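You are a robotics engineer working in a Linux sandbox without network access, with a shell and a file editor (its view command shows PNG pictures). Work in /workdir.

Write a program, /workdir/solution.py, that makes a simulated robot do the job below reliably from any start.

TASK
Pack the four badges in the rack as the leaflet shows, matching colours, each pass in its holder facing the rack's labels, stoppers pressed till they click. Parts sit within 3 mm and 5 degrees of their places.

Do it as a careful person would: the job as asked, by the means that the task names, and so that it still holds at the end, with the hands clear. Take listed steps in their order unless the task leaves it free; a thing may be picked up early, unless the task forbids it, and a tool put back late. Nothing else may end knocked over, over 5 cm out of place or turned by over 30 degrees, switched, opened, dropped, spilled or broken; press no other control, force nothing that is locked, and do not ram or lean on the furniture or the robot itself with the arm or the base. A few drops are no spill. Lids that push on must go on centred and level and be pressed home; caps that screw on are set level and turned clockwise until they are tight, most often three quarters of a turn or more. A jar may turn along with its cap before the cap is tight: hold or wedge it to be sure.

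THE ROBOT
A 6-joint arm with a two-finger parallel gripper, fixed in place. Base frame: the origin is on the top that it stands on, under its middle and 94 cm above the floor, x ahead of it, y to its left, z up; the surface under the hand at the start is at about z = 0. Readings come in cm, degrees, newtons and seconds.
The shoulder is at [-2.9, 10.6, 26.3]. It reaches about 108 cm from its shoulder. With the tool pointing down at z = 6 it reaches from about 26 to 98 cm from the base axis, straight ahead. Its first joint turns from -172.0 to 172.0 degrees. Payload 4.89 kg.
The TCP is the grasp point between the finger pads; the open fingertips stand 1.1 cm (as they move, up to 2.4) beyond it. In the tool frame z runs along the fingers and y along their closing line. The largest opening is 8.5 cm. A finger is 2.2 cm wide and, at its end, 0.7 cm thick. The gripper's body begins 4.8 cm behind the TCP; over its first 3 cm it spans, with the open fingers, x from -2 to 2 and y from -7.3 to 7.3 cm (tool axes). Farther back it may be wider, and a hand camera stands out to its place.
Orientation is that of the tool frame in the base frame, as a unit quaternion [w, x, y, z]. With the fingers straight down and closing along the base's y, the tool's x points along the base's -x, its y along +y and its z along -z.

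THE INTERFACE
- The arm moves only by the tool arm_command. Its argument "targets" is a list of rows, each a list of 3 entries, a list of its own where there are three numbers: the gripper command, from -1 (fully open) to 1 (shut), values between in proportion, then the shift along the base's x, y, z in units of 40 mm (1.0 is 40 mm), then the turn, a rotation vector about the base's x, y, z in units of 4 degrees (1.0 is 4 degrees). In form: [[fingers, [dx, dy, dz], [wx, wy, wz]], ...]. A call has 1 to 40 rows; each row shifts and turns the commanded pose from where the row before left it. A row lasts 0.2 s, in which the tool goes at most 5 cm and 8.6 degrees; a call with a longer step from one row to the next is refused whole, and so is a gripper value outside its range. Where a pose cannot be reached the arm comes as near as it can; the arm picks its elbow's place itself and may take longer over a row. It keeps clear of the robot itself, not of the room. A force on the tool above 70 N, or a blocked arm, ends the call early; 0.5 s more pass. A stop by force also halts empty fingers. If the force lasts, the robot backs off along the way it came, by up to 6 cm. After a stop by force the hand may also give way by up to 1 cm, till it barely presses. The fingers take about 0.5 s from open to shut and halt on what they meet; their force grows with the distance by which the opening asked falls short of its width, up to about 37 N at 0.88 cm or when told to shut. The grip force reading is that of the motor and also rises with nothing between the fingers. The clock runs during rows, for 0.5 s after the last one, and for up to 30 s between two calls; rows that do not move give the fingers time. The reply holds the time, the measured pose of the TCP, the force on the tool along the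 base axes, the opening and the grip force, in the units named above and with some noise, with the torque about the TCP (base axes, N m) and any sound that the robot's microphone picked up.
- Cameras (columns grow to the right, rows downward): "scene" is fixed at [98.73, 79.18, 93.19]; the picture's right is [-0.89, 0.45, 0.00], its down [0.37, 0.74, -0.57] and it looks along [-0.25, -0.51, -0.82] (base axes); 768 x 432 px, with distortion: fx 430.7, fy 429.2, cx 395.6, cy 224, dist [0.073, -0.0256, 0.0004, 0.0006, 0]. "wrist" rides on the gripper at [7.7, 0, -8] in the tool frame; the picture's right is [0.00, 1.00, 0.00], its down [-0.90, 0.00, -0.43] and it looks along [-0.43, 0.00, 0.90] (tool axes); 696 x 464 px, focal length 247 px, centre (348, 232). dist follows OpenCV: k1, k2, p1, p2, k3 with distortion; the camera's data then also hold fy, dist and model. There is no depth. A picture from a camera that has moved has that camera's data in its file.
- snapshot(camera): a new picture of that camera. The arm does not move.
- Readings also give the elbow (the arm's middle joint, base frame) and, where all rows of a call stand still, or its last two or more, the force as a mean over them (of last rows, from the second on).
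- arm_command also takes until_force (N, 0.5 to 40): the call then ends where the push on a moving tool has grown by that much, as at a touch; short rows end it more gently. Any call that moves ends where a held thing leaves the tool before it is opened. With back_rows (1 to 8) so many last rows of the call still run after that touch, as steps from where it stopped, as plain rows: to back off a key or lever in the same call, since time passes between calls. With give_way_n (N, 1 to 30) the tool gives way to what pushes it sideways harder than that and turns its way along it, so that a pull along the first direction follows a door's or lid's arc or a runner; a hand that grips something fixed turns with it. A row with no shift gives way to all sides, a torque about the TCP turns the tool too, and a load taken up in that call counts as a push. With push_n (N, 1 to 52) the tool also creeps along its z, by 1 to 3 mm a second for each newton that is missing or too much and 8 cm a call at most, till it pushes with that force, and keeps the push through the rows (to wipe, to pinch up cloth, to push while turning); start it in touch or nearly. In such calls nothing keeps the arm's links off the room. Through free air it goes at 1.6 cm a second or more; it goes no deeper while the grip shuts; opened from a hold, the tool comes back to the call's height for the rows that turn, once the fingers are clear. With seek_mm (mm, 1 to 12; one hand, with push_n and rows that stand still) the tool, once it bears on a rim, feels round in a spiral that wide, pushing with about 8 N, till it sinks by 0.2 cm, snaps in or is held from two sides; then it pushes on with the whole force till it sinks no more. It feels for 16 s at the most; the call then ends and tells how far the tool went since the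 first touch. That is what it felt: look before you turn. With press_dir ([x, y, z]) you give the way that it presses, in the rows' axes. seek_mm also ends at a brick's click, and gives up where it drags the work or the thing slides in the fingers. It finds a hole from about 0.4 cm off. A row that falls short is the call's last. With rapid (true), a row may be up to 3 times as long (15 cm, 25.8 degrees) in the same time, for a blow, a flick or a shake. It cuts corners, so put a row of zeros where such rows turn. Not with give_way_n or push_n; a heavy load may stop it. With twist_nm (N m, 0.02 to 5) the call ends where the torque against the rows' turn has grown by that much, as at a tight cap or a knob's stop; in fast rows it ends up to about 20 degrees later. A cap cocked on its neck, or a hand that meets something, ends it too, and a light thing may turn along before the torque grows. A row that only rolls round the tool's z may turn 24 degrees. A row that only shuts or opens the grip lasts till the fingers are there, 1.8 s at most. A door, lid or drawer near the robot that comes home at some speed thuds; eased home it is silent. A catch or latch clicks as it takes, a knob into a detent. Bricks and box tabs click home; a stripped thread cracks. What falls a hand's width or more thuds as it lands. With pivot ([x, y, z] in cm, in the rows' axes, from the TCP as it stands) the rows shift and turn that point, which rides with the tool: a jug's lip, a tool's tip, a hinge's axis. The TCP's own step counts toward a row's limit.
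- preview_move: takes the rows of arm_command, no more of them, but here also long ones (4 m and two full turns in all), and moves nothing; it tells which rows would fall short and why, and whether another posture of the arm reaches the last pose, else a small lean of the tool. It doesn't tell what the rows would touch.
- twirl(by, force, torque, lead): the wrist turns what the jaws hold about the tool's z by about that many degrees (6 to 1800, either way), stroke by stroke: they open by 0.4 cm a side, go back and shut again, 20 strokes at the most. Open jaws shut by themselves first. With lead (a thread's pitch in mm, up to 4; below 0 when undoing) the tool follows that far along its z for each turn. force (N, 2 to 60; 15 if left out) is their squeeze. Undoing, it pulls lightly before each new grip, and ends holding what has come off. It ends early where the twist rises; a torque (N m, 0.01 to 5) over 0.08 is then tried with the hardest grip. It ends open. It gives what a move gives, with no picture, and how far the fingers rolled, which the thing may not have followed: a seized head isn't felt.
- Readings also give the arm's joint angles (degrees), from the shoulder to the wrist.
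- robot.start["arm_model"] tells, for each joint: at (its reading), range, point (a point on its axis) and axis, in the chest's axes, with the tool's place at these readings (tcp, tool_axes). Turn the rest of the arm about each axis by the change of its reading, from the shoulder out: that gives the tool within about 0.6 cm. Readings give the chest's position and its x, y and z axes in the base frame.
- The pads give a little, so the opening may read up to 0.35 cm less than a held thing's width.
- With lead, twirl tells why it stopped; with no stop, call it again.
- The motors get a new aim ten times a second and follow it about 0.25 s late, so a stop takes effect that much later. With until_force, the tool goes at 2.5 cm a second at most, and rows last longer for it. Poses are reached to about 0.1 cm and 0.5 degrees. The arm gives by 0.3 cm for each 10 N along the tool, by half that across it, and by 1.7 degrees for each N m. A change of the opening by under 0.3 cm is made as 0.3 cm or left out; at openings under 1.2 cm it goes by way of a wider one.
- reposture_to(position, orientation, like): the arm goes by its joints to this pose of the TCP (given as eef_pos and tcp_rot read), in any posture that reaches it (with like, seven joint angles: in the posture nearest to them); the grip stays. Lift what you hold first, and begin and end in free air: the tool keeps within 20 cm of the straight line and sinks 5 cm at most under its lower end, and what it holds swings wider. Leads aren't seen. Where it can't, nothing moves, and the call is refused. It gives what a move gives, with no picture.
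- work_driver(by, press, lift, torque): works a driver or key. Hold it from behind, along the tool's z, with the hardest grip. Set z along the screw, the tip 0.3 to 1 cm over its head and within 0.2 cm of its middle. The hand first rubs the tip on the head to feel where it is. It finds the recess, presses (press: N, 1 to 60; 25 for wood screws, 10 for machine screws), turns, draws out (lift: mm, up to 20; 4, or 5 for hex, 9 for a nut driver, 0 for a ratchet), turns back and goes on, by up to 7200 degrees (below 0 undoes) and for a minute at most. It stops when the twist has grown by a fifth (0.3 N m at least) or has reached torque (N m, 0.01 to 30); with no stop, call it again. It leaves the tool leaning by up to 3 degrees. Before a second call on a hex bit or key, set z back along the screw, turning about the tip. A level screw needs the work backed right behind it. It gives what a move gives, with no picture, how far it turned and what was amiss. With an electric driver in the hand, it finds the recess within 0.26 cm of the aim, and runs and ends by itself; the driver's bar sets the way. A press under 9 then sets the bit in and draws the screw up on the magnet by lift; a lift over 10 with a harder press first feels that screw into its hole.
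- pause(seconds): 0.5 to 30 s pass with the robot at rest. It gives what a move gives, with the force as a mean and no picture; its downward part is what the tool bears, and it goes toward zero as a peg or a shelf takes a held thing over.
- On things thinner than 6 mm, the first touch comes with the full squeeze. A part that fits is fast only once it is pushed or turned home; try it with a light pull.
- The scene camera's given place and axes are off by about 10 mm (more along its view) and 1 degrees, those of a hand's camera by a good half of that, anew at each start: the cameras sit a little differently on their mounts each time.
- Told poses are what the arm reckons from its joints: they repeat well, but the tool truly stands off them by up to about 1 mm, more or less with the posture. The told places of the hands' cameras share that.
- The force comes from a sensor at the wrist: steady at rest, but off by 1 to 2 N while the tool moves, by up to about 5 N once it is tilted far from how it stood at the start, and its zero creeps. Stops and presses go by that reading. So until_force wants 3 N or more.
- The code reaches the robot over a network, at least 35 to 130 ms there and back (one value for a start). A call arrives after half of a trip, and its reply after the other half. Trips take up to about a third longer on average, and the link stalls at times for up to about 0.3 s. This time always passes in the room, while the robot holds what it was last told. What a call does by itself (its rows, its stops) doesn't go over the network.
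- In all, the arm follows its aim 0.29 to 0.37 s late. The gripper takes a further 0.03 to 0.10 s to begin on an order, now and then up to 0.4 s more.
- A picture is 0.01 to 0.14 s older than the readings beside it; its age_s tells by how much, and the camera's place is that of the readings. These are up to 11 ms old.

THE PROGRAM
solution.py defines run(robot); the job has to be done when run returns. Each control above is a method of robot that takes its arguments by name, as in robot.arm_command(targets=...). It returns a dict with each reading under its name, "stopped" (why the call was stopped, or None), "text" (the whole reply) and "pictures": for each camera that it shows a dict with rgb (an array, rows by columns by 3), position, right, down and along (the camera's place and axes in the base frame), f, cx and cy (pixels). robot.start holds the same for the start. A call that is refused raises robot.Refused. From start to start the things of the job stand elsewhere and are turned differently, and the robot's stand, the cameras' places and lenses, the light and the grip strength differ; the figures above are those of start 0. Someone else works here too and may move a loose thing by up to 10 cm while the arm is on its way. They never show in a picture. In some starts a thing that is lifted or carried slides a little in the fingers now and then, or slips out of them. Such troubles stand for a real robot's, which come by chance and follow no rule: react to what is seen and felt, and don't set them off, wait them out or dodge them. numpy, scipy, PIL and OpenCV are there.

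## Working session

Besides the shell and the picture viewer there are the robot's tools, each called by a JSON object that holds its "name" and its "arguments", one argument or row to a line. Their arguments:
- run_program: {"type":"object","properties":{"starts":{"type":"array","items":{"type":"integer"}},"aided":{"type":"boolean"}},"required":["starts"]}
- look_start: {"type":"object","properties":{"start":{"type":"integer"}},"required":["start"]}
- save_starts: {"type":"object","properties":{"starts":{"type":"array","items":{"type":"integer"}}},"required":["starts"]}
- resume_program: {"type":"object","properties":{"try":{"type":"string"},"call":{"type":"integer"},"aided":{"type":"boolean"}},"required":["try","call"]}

Start 0 reads:
clock: 0.0
eef_pos: [32.71, 39.92, 26.61]
tcp_rot: [0.0, 0.0, 1.0, 0.0]
wrist_force: [0.0, 0.0, 0.0]
ft_torque: [0.0, 0.0, 0.0]
width: 8.51
grasp_force: 0.1
joint angles: [40.0, 1.7, 0.0, 115.6, 117.3, 90.0, 40.0]
elbow: [6.49, 1.29, 68.8]
chest position: [-0.01, 0.01, 26.31]
chest axes: [[1.0, -0.0002, 0.0], [0.0002, 1.0, 0.0], [0.0, 0.0, 1.0]]
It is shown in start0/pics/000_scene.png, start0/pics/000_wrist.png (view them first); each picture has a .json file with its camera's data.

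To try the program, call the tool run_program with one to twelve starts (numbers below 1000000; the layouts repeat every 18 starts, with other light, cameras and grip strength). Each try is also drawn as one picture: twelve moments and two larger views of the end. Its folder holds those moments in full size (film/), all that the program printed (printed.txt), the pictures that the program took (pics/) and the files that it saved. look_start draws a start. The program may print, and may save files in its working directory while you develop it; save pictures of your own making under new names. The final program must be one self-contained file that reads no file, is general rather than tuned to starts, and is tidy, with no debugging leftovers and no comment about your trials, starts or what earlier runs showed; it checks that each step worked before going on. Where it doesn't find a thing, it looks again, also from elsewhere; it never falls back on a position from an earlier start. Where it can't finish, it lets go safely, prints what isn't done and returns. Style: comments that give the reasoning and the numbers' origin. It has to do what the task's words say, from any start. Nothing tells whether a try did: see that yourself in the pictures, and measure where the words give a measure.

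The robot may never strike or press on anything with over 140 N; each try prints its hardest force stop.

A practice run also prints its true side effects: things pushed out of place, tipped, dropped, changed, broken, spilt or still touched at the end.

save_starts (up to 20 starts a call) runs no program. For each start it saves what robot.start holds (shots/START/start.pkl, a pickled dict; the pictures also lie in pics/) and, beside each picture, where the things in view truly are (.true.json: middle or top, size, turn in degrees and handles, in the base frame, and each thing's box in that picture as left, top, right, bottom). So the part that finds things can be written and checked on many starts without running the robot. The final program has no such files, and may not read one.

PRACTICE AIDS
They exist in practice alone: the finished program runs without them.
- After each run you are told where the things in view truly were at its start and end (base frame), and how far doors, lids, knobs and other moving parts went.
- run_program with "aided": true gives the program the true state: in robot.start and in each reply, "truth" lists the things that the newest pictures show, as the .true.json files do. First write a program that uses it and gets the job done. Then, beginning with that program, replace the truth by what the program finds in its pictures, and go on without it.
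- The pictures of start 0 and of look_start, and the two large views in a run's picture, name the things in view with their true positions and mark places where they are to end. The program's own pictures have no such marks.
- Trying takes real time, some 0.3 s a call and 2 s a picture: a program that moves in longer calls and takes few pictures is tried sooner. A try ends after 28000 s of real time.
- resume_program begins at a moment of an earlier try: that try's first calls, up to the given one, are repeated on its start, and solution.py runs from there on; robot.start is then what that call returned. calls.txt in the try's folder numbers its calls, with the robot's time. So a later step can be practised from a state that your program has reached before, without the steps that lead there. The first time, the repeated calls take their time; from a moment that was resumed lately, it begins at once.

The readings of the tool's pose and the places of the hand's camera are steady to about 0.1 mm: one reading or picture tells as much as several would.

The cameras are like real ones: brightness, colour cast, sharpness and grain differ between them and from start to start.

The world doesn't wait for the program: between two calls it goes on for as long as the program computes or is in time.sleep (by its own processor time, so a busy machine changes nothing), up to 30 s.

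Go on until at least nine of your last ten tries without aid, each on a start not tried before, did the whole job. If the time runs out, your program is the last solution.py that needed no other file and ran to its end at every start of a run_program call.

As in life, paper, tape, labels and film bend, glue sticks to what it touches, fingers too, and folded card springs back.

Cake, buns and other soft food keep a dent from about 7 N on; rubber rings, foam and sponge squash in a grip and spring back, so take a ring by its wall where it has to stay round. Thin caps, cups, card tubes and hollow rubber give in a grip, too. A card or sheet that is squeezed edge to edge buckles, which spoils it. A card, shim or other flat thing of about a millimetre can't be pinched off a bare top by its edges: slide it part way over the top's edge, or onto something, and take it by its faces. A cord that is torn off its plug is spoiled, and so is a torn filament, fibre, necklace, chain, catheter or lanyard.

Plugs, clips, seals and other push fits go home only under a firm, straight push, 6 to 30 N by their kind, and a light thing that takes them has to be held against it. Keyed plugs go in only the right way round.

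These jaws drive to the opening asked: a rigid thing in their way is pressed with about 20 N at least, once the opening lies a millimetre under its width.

```bash
cd /workdir && ls -laR . | head -50 && cat start0/pics/*.json && nproc && free -g && python3 -c "import cv2, scipy, numpy; print(cv2.__version__, scipy.__version__, numpy.__version__)"
```

```text
.:
total 16
drwxr-xr-x  4 agent agent 4096 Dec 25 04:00 .
drwxr-xr-x 22 root  root  4096 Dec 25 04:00 ..
drwxr-xr-x  2 agent agent 4096 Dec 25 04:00 pics
drwxr-xr-x  3 agent agent 4096 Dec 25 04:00 start0

./pics:
total 8
drwxr-xr-x 2 agent agent 4096 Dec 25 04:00 .
drwxr-xr-x 4 agent agent 4096 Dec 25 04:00 ..

./start0:
total 12
drwxr-xr-x 3 agent agent 4096 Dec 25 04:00 .
drwxr-xr-x 4 agent agent 4096 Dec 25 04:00 ..
drwxr-xr-x 2 agent agent 4096 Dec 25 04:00 pics

./start0/pics:
total 952
drwxr-xr-x 2 agent agent   4096 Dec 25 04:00 .
drwxr-xr-x 3 agent agent   4096 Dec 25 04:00 ..
-rw-r--r-- 1 agent agent    272 Jan  1  1970 000_scene.json
-rw-r--r-- 1 agent agent 550861 Jan  1  1970 000_scene.png
-rw-r--r-- 1 agent agent    191 Jan  1  1970 000_wrist.json
-rw-r--r-- 1 agent agent 405092 Jan  1  1970 000_wrist.png
{"position": [98.73, 79.18, 93.19], "right": [-0.8949, 0.4463, 0.0], "down": [0.3671, 0.7361, -0.5687], "along": [-0.2538, -0.5089, -0.8226], "f": 430.7, "cx": 395.6, "cy": 224.0, "fy": 429.2, "dist": [0.073, -0.0256, 0.0004, 0.0006, 0], "model": "radial", "age_s": 0.017}{"position": [25.0, 39.89, 34.57], "right": [0.0006, 1.0, 0.0006], "down": [0.9026, -0.0009, 0.4304], "along": [0.4304, 0.0003, -0.9026], "f": 247.3, "cx": 348.0, "cy": 232.0, "age_s": 0.021}2
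               total        used        free      shared  buff/cache   available
Mem:               3           0           3           0           0           3
Swap:              0           0           0
4.12.0 1.16.1 2.3.5
```

View /workdir/start0/pics/000_scene.png

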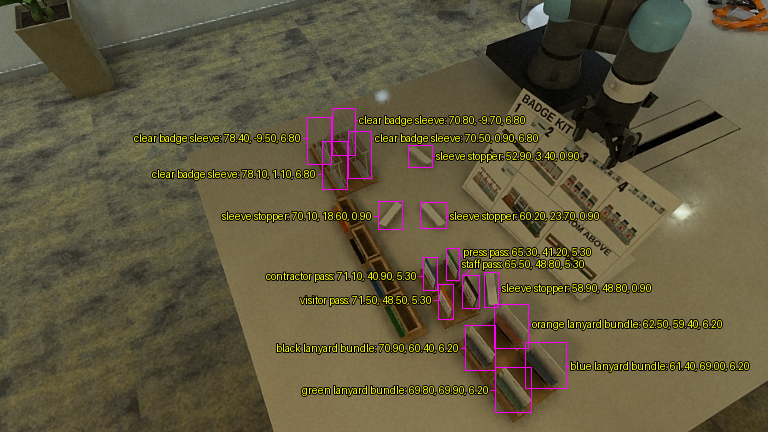

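View /workdir/start0/pics/000_wrist.png

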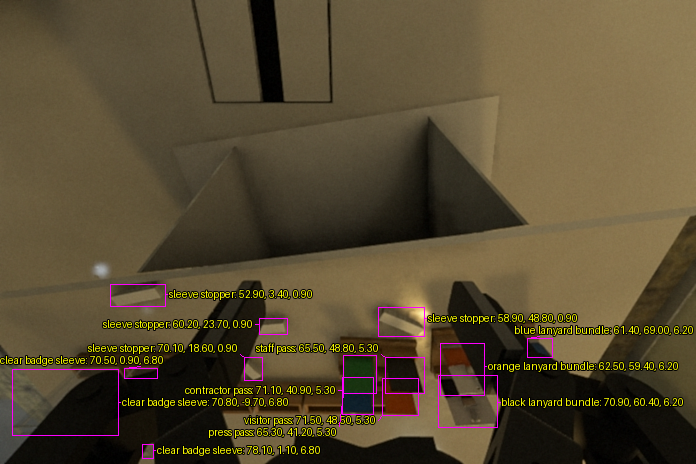

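{"name": "save_starts", "arguments": {
  "starts": [0,1,2,3,4,5,6,7,8,9,10,11,12,13,14,15,16,17]
}}

```text
shots/0: start.pkl, pics/000_scene.true.json, pics/000_wrist.true.json
shots/1: start.pkl, pics/000_scene.true.json, pics/000_wrist.true.json
shots/2: start.pkl, pics/000_scene.true.json, pics/000_wrist.true.json
shots/3: start.pkl, pics/000_scene.true.json, pics/000_wrist.true.json
shots/4: start.pkl, pics/000_scene.true.json, pics/000_wrist.true.json
shots/5: start.pkl, pics/000_scene.true.json, pics/000_wrist.true.json
shots/6: start.pkl, pics/000_scene.true.json, pics/000_wrist.true.json
shots/7: start.pkl, pics/000_scene.true.json, pics/000_wrist.true.json
shots/8: start.pkl, pics/000_scene.true.json, pics/000_wrist.true.json
shots/9: start.pkl, pics/000_scene.true.json, pics/000_wrist.true.json
shots/10: start.pkl, pics/000_scene.true.json, pics/000_wrist.true.json
shots/11: start.pkl, pics/000_scene.true.json, pics/000_wrist.true.json
shots/12: start.pkl, pics/000_scene.true.json, pics/000_wrist.true.json
shots/13: start.pkl, pics/000_scene.true.json, pics/000_wrist.true.json
shots/14: start.pkl, pics/000_scene.true.json, pics/000_wrist.true.json
shots/15: start.pkl, pics/000_scene.true.json, pics/000_wrist.true.json
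shots/16: start.pkl, pics/000_scene.true.json, pics/000_wrist.true.json
shots/17: start.pkl, pics/000_scene.true.json, pics/000_wrist.true.json
```

```bash
cd /workdir && ls -R shots/0 && cat shots/0/pics/000_scene.true.json && python3 -c "
import pickle
d=pickle.load(open('shots/0/start.pkl','rb'))
for k,v in d.items():
    if k=='pictures':
        for c,p in v.items():
            print(c,{a:(b if a!='rgb' else b.shape) for a,b in p.items()})
    else: print(k,v)
"
```

```text
shots/0:
pics
start.pkl

shots/0/pics:
000_scene.json
000_scene.png
000_scene.true.json
000_wrist.json
000_wrist.png
000_wrist.true.json
{"time_s": 0.0, "things": [{"name": "clear badge sleeve", "centre": [78.4, -9.5, 6.8], "size": [8.4, 2.1, 11.6], "yaw": 91.0, "tilt": 0, "foot_top_z": [1.0, 12.6], "box": [307, 117, 331, 164]}, {"name": "orange lanyard bundle", "centre": [62.5, 59.4, 6.2], "size": [7.4, 1.3, 10.4], "yaw": 97.0, "tilt": 0, "foot_top_z": [1.0, 11.4], "box": [494, 304, 528, 348]}, {"name": "visitor pass", "centre": [71.5, 48.5, 5.3], "size": [5.4, 0.1, 8.6], "yaw": 87.0, "tilt": 2, "foot_top_z": [1.0, 9.6], "box": [438, 284, 453, 319]}, {"name": "clear badge sleeve", "centre": [78.1, 1.1, 6.8], "size": [8.4, 2.1, 11.6], "yaw": 91.0, "tilt": 0, "foot_top_z": [1.0, 12.6], "box": [322, 141, 347, 189]}, {"name": "black lanyard bundle", "centre": [70.9, 60.4, 6.2], "size": [7.4, 1.3, 10.4], "yaw": 97.0, "tilt": 0, "foot_top_z": [1.0, 11.4], "box": [465, 325, 495, 370]}, {"name": "staff pass", "centre": [65.5, 48.8, 5.3], "size": [5.4, 0.1, 8.6], "yaw": 87.0, "tilt": 2, "foot_top_z": [1.0, 9.6], "box": [462, 275, 479, 308]}, {"name": "clear badge sleeve", "centre": [70.8, -9.7, 6.8], "size": [8.4, 2.1, 11.6], "yaw": 91.0, "tilt": 0, "foot_top_z": [1.0, 12.6], "box": [332, 108, 355, 155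]}, {"name": "blue lanyard bundle", "centre": [61.4, 69.0, 6.2], "size": [7.4, 1.3, 10.4], "yaw": 97.0, "tilt": 0, "foot_top_z": [1.0, 11.4], "box": [525, 342, 566, 388]}, {"name": "contractor pass", "centre": [71.1, 40.9, 5.3], "size": [5.4, 0.1, 8.6], "yaw": 87.0, "tilt": 2, "foot_top_z": [1.0, 9.6], "box": [423, 257, 437, 290]}, {"name": "clear badge sleeve", "centre": [70.5, 0.9, 6.8], "size": [8.4, 2.1, 11.6], "yaw": 91.0, "tilt": 0, "foot_top_z": [1.0, 12.6], "box": [348, 131, 371, 178]}, {"name": "green lanyard bundle", "centre": [69.8, 69.9, 6.2], "size": [7.4, 1.3, 10.4], "yaw": 97.0, "tilt": 0, "foot_top_z": [1.0, 11.4], "box": [495, 367, 531, 412]}, {"name": "press pass", "centre": [65.3, 41.2, 5.3], "size": [5.4, 0.1, 8.6], "yaw": 87.0, "tilt": 2, "foot_top_z": [1.0, 9.6], "box": [446, 248, 459, 280]}, {"name": "sleeve stopper", "centre": [58.9, 48.8, 0.9], "size": [8.4, 2.1, 1.7], "yaw": -118.0, "tilt": 0, "foot_top_z": [0.0, 1.7], "box": [484, 272, 498, 307]}, {"name": "sleeve stopper", "centre": [52.9, 3.4, 0.9], "size": [8.4, 2.1, 1.7], "yaw": 103.0, "tilt": 0, "foot_top_z": [0.0, 1.7], "box": [408, 145, 432, 167]}, {"name": "sleeve stopper", "centre": [60.2, 23.7, 0.9], "size": [8.4, 2.1, 1.7], "yaw": -83.0, "tilt": 0, "foot_top_z": [0.0, 1.7], "box": [420, 202, 446, 228]}, {"name": "sleeve stopper", "centre": [70.1, 18.6, 0.9], "size": [8.4, 2.1, 1.7], "yaw": 31.0, "tilt": 0, "foot_top_z": [0.0, 1.7], "box": [378, 201, 402, 229]}]}stopped None
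text clock: 0.0
eef_pos: [32.71, 39.92, 26.61]
tcp_rot: [0.0, 0.0, 1.0, 0.0]
wrist_force: [0.0, 0.0, 0.0]
ft_torque: [0.0, 0.0, 0.0]
width: 8.51
grasp_force: 0.1
joint angles: [40.0, 1.7, 0.0, 115.6, 117.3, 90.0, 40.0]
elbow: [6.49, 1.29, 68.8]
chest position: [-0.01, 0.01, 26.31]
chest axes: [[1.0, -0.0002, 0.0], [0.0002, 1.0, 0.0], [0.0, 0.0, 1.0]]
clock 0.0
eef_pos [32.71, 39.92, 26.61]
tcp_rot [0.0, 0.0, 1.0, 0.0]
wrist_force [0.0, 0.0, 0.0]
ft_torque [0.0, 0.0, 0.0]
width 8.51
grasp_force 0.1
joint angles [40.0, 1.7, 0.0, 115.6, 117.3, 90.0, 40.0]
elbow [6.49, 1.29, 68.8]
chest position [-0.01, 0.01, 26.31]
chest axes [[1.0, -0.0002, 0.0], [0.0002, 1.0, 0.0], [0.0, 0.0, 1.0]]
scene {'position': array([98.73, 79.18, 93.19]), 'right': array([-0.8949,  0.4463,  0.    ]), 'down': array([ 0.3671,  0.7361, -0.5687]), 'along': array([-0.2538, -0.5089, -0.8226]), 'f': 430.7, 'cx': 395.6, 'cy': 224.0, 'fy': 429.2, 'dist': array([ 0.073 , -0.0256,  0.0004,  0.0006,  0.    ]), 'model': 'radial', 'age_s': 0.017, 'rgb': (432, 768, 3)}
wrist {'position': array([25.  , 39.89, 34.57]), 'right': array([6.e-04, 1.e+00, 6.e-04]), 'down': array([ 9.026e-01, -9.000e-04,  4.304e-01]), 'along': array([ 4.304e-01,  3.000e-04, -9.026e-01]), 'f': 247.3, 'cx': 348.0, 'cy': 232.0, 'age_s': 0.021, 'rgb': (464, 696, 3)}
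arm_model {'at': [40.02, 1.7, 0.0, 115.6, 117.34, 90.0, 39.99], 'range': [[-170.0, 170.0], [-95.0, 112.0], [0.0, 0.0], [2.0, 164.0], [-66.0, 273.0], [-170.0, 170.0], [-175.0, 175.0]], 'point': [[6.0, 0.0, 0.0], [-2.87, 10.57, 0.0], [-2.87, 10.57, 0.0], [6.51, 1.34, 42.48], [33.19, 23.75, 24.51], [25.02, 33.47, 24.51], [32.69, 39.91, 14.52]], 'axis': [[0.0, 0.0, 1.0], [-0.6431, 0.7658, 0.0], [0.0, 0.0, 0.0], [-0.6431, 0.7658, 0.0], [0.6431, -0.7658, 0.0], [-0.7658, -0.6431, -0.0009], [0.0007, 0.0005, -1.0]], 'slides': [False, False, False, False, False, False, False], 'tcp': [32.7, 39.92, 0.32], 'tool_axes': [[-1.0, -0.0005, -0.0007], [-0.0005, 1.0, 0.0005], [0.0007, 0.0005, -1.0]]}
```

```bash
cd /workdir && mkdir -p v && python3 -c "
import pickle,cv2,numpy as np
for s in range(18):
    d=pickle.load(open(f'shots/{s}/start.pkl','rb'))
    print(s,d['eef_pos'],d['tcp_rot'],d['joint angles'],d['chest position'], d['pictures']['scene']['position'] if 'pictures' in d else d['scene']['position'])
    p=d['pictures'] if 'pictures' in d else d
    cv2.imwrite(f'v/s{s}.png',cv2.resize(p['scene']['rgb'][:,:,::-1],None,fx=2.5,fy=2.5,interpolation=cv2.INTER_CUBIC))
ims=[]
for s in range(18):
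    d=pickle.load(open(f'shots/{s}/start.pkl','rb'))
    p=d['pictures'] if 'pictures' in d else d
    ims.append(p['scene']['rgb'][:,:,::-1]); print(ims[-1].shape,p['wrist']['rgb'].shape,p['wrist']['f'],p['scene']['f'])
for k in range(3):
    cv2.imwrite(f'v/m{k}.png',np.vstack([np.hstack(ims[6*k+2*j:6*k+2*j+2]) for j in range(3)]))
"
```

```text
0 [32.71, 39.92, 26.61] [0.0, 0.0, 1.0, 0.0] [40.0, 1.7, 0.0, 115.6, 117.3, 90.0, 40.0] [-0.01, 0.01, 26.31] [98.73 79.18 93.19]
1 [58.44, -19.88, 33.36] [-0.001, 0.001, 1.0, 0.0] [-34.6, 9.2, 0.0, 96.6, 105.8, 90.0, -34.5] [-0.02, 0.03, 26.29] [116.49  81.52  74.09]
2 [44.36, -12.43, 29.79] [0.0, 0.0, 1.0, 0.0] [-37.4, -11.7, 0.0, 122.5, 110.8, 90.0, -37.4] [0.0, -0.0, 26.29] [125.25  23.44 100.  ]
3 [54.46, -32.65, 32.94] [0.0, -0.001, 1.0, 0.0] [-47.2, 12.5, 0.0, 93.3, 105.7, 90.0, -47.3] [-0.01, 0.02, 26.31] [121.97 -88.32  63.9 ]
4 [31.37, -37.03, 32.21] [0.0, 0.0, 1.0, 0.0] [-73.0, -6.0, 0.0, 114.1, 108.1, 90.0, -72.9] [-0.02, -0.02, 26.31] [111.51  30.1   76.02]
5 [54.08, 7.96, 32.09] [0.0, 0.0, 1.0, 0.0] [-6.6, -0.4, 0.0, 109.0, 108.6, 90.0, -6.6] [-0.0, 0.01, 26.31] [  68.28 -117.89  110.69]
6 [59.54, -15.27, 25.03] [0.0, 0.0, 1.0, 0.0] [-29.9, 12.9, 0.0, 105.3, 118.1, 90.0, -29.9] [-0.0, 0.0, 26.31] [105.36 -20.3   91.2 ]
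7 [35.1, 38.15, 32.79] [0.0, -0.001, 1.0, 0.0] [36.5, -1.8, 0.0, 109.3, 107.5, 90.0, 36.3] [0.01, -0.01, 26.3] [ 67.92 101.    87.29]
8 [45.26, 14.73, 26.42] [0.0, 0.0, 1.0, 0.0] [1.9, -7.0, 0.0, 124.1, 117.1, 90.0, 1.9] [-0.0, 0.0, 26.31] [99.63 80.08 84.4 ]
9 [20.98, -44.58, 26.87] [0.0, 0.0, 1.0, 0.0] [-88.0, 0.2, 0.0, 116.8, 116.9, 90.0, -88.0] [-0.01, -0.01, 26.31] [ 53.72 -92.1   94.54]
10 [41.64, -46.6, 27.35] [0.0, 0.0, 1.0, 0.0] [-65.8, 15.3, 0.0, 98.4, 113.7, 90.0, -65.8] [-0.01, -0.01, 26.32] [121.76 -79.31 120.45]
11 [48.23, -40.58, 31.36] [0.0, 0.0, 1.0, 0.0] [-57.1, 13.2, 0.0, 94.8, 108.0, 90.0, -57.1] [-0.0, -0.02, 26.29] [  67.57 -122.59   75.42]
12 [62.32, 8.99, 34.8] [0.0, 0.0, 1.0, 0.0] [-4.5, 9.9, 0.0, 93.6, 103.5, 90.0, -4.5] [0.0, 0.01, 26.31] [81.39 89.09 93.07]
13 [63.12, -0.07, 24.46] [0.0, 0.001, 1.0, 0.0] [-13.6, 15.1, 0.0, 103.3, 118.4, 90.0, -13.6] [-0.01, 0.0, 26.3] [118.21 -48.2  110.45]
14 [47.9, 18.24, 30.09] [0.0, 0.0, 1.0, 0.0] [6.4, -3.7, 0.0, 115.3, 111.6, 90.0, 6.4] [-0.02, -0.0, 26.31] [ 35.45 113.33 118.31]
15 [41.0, -26.83, 34.53] [0.0, 0.001, 1.0, 0.0] [-55.2, -8.1, 0.0, 112.3, 104.2, 90.0, -55.1] [-0.0, -0.0, 26.3] [119.84 -41.35  92.29]
16 [55.4, 16.43, 29.3] [0.0, 0.0, 1.0, 0.0] [3.5, 5.5, 0.0, 107.1, 112.7, 90.0, 3.5] [-0.01, 0.0, 26.28] [115.9  -48.72  76.03]
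17 [38.52, -20.89, 25.11] [0.0, 0.0, 1.0, 0.0] [-53.0, -11.1, 0.0, 129.6, 118.5, 90.0, -53.0] [-0.01, -0.01, 26.29] [125.03 -41.93 123.39]
(432, 768, 3) (464, 696, 3) 247.3 430.7
(432, 768, 3) (464, 696, 3) 247.3 421.2
(432, 768, 3) (464, 696, 3) 247.3 415.1
(432, 768, 3) (464, 696, 3) 247.3 477.4
(432, 768, 3) (464, 696, 3) 247.3 521.1
(432, 768, 3) (464, 696, 3) 247.3 593.2
(432, 768, 3) (464, 696, 3) 247.3 427.4
(432, 768, 3) (464, 696, 3) 247.3 400.3
(432, 768, 3) (464, 696, 3) 247.3 414.7
(432, 768, 3) (464, 696, 3) 247.3 447.5
(432, 768, 3) (464, 696, 3) 247.3 593.2
(432, 768, 3) (464, 696, 3) 247.3 522.0
(432, 768, 3) (464, 696, 3) 247.3 439.6
(432, 768, 3) (464, 696, 3) 247.3 593.2
(432, 768, 3) (464, 696, 3) 247.3 577.1
(432, 768, 3) (464, 696, 3) 247.3 555.1
(432, 768, 3) (464, 696, 3) 247.3 577.6
(432, 768, 3) (464, 696, 3) 247.3 593.2
```

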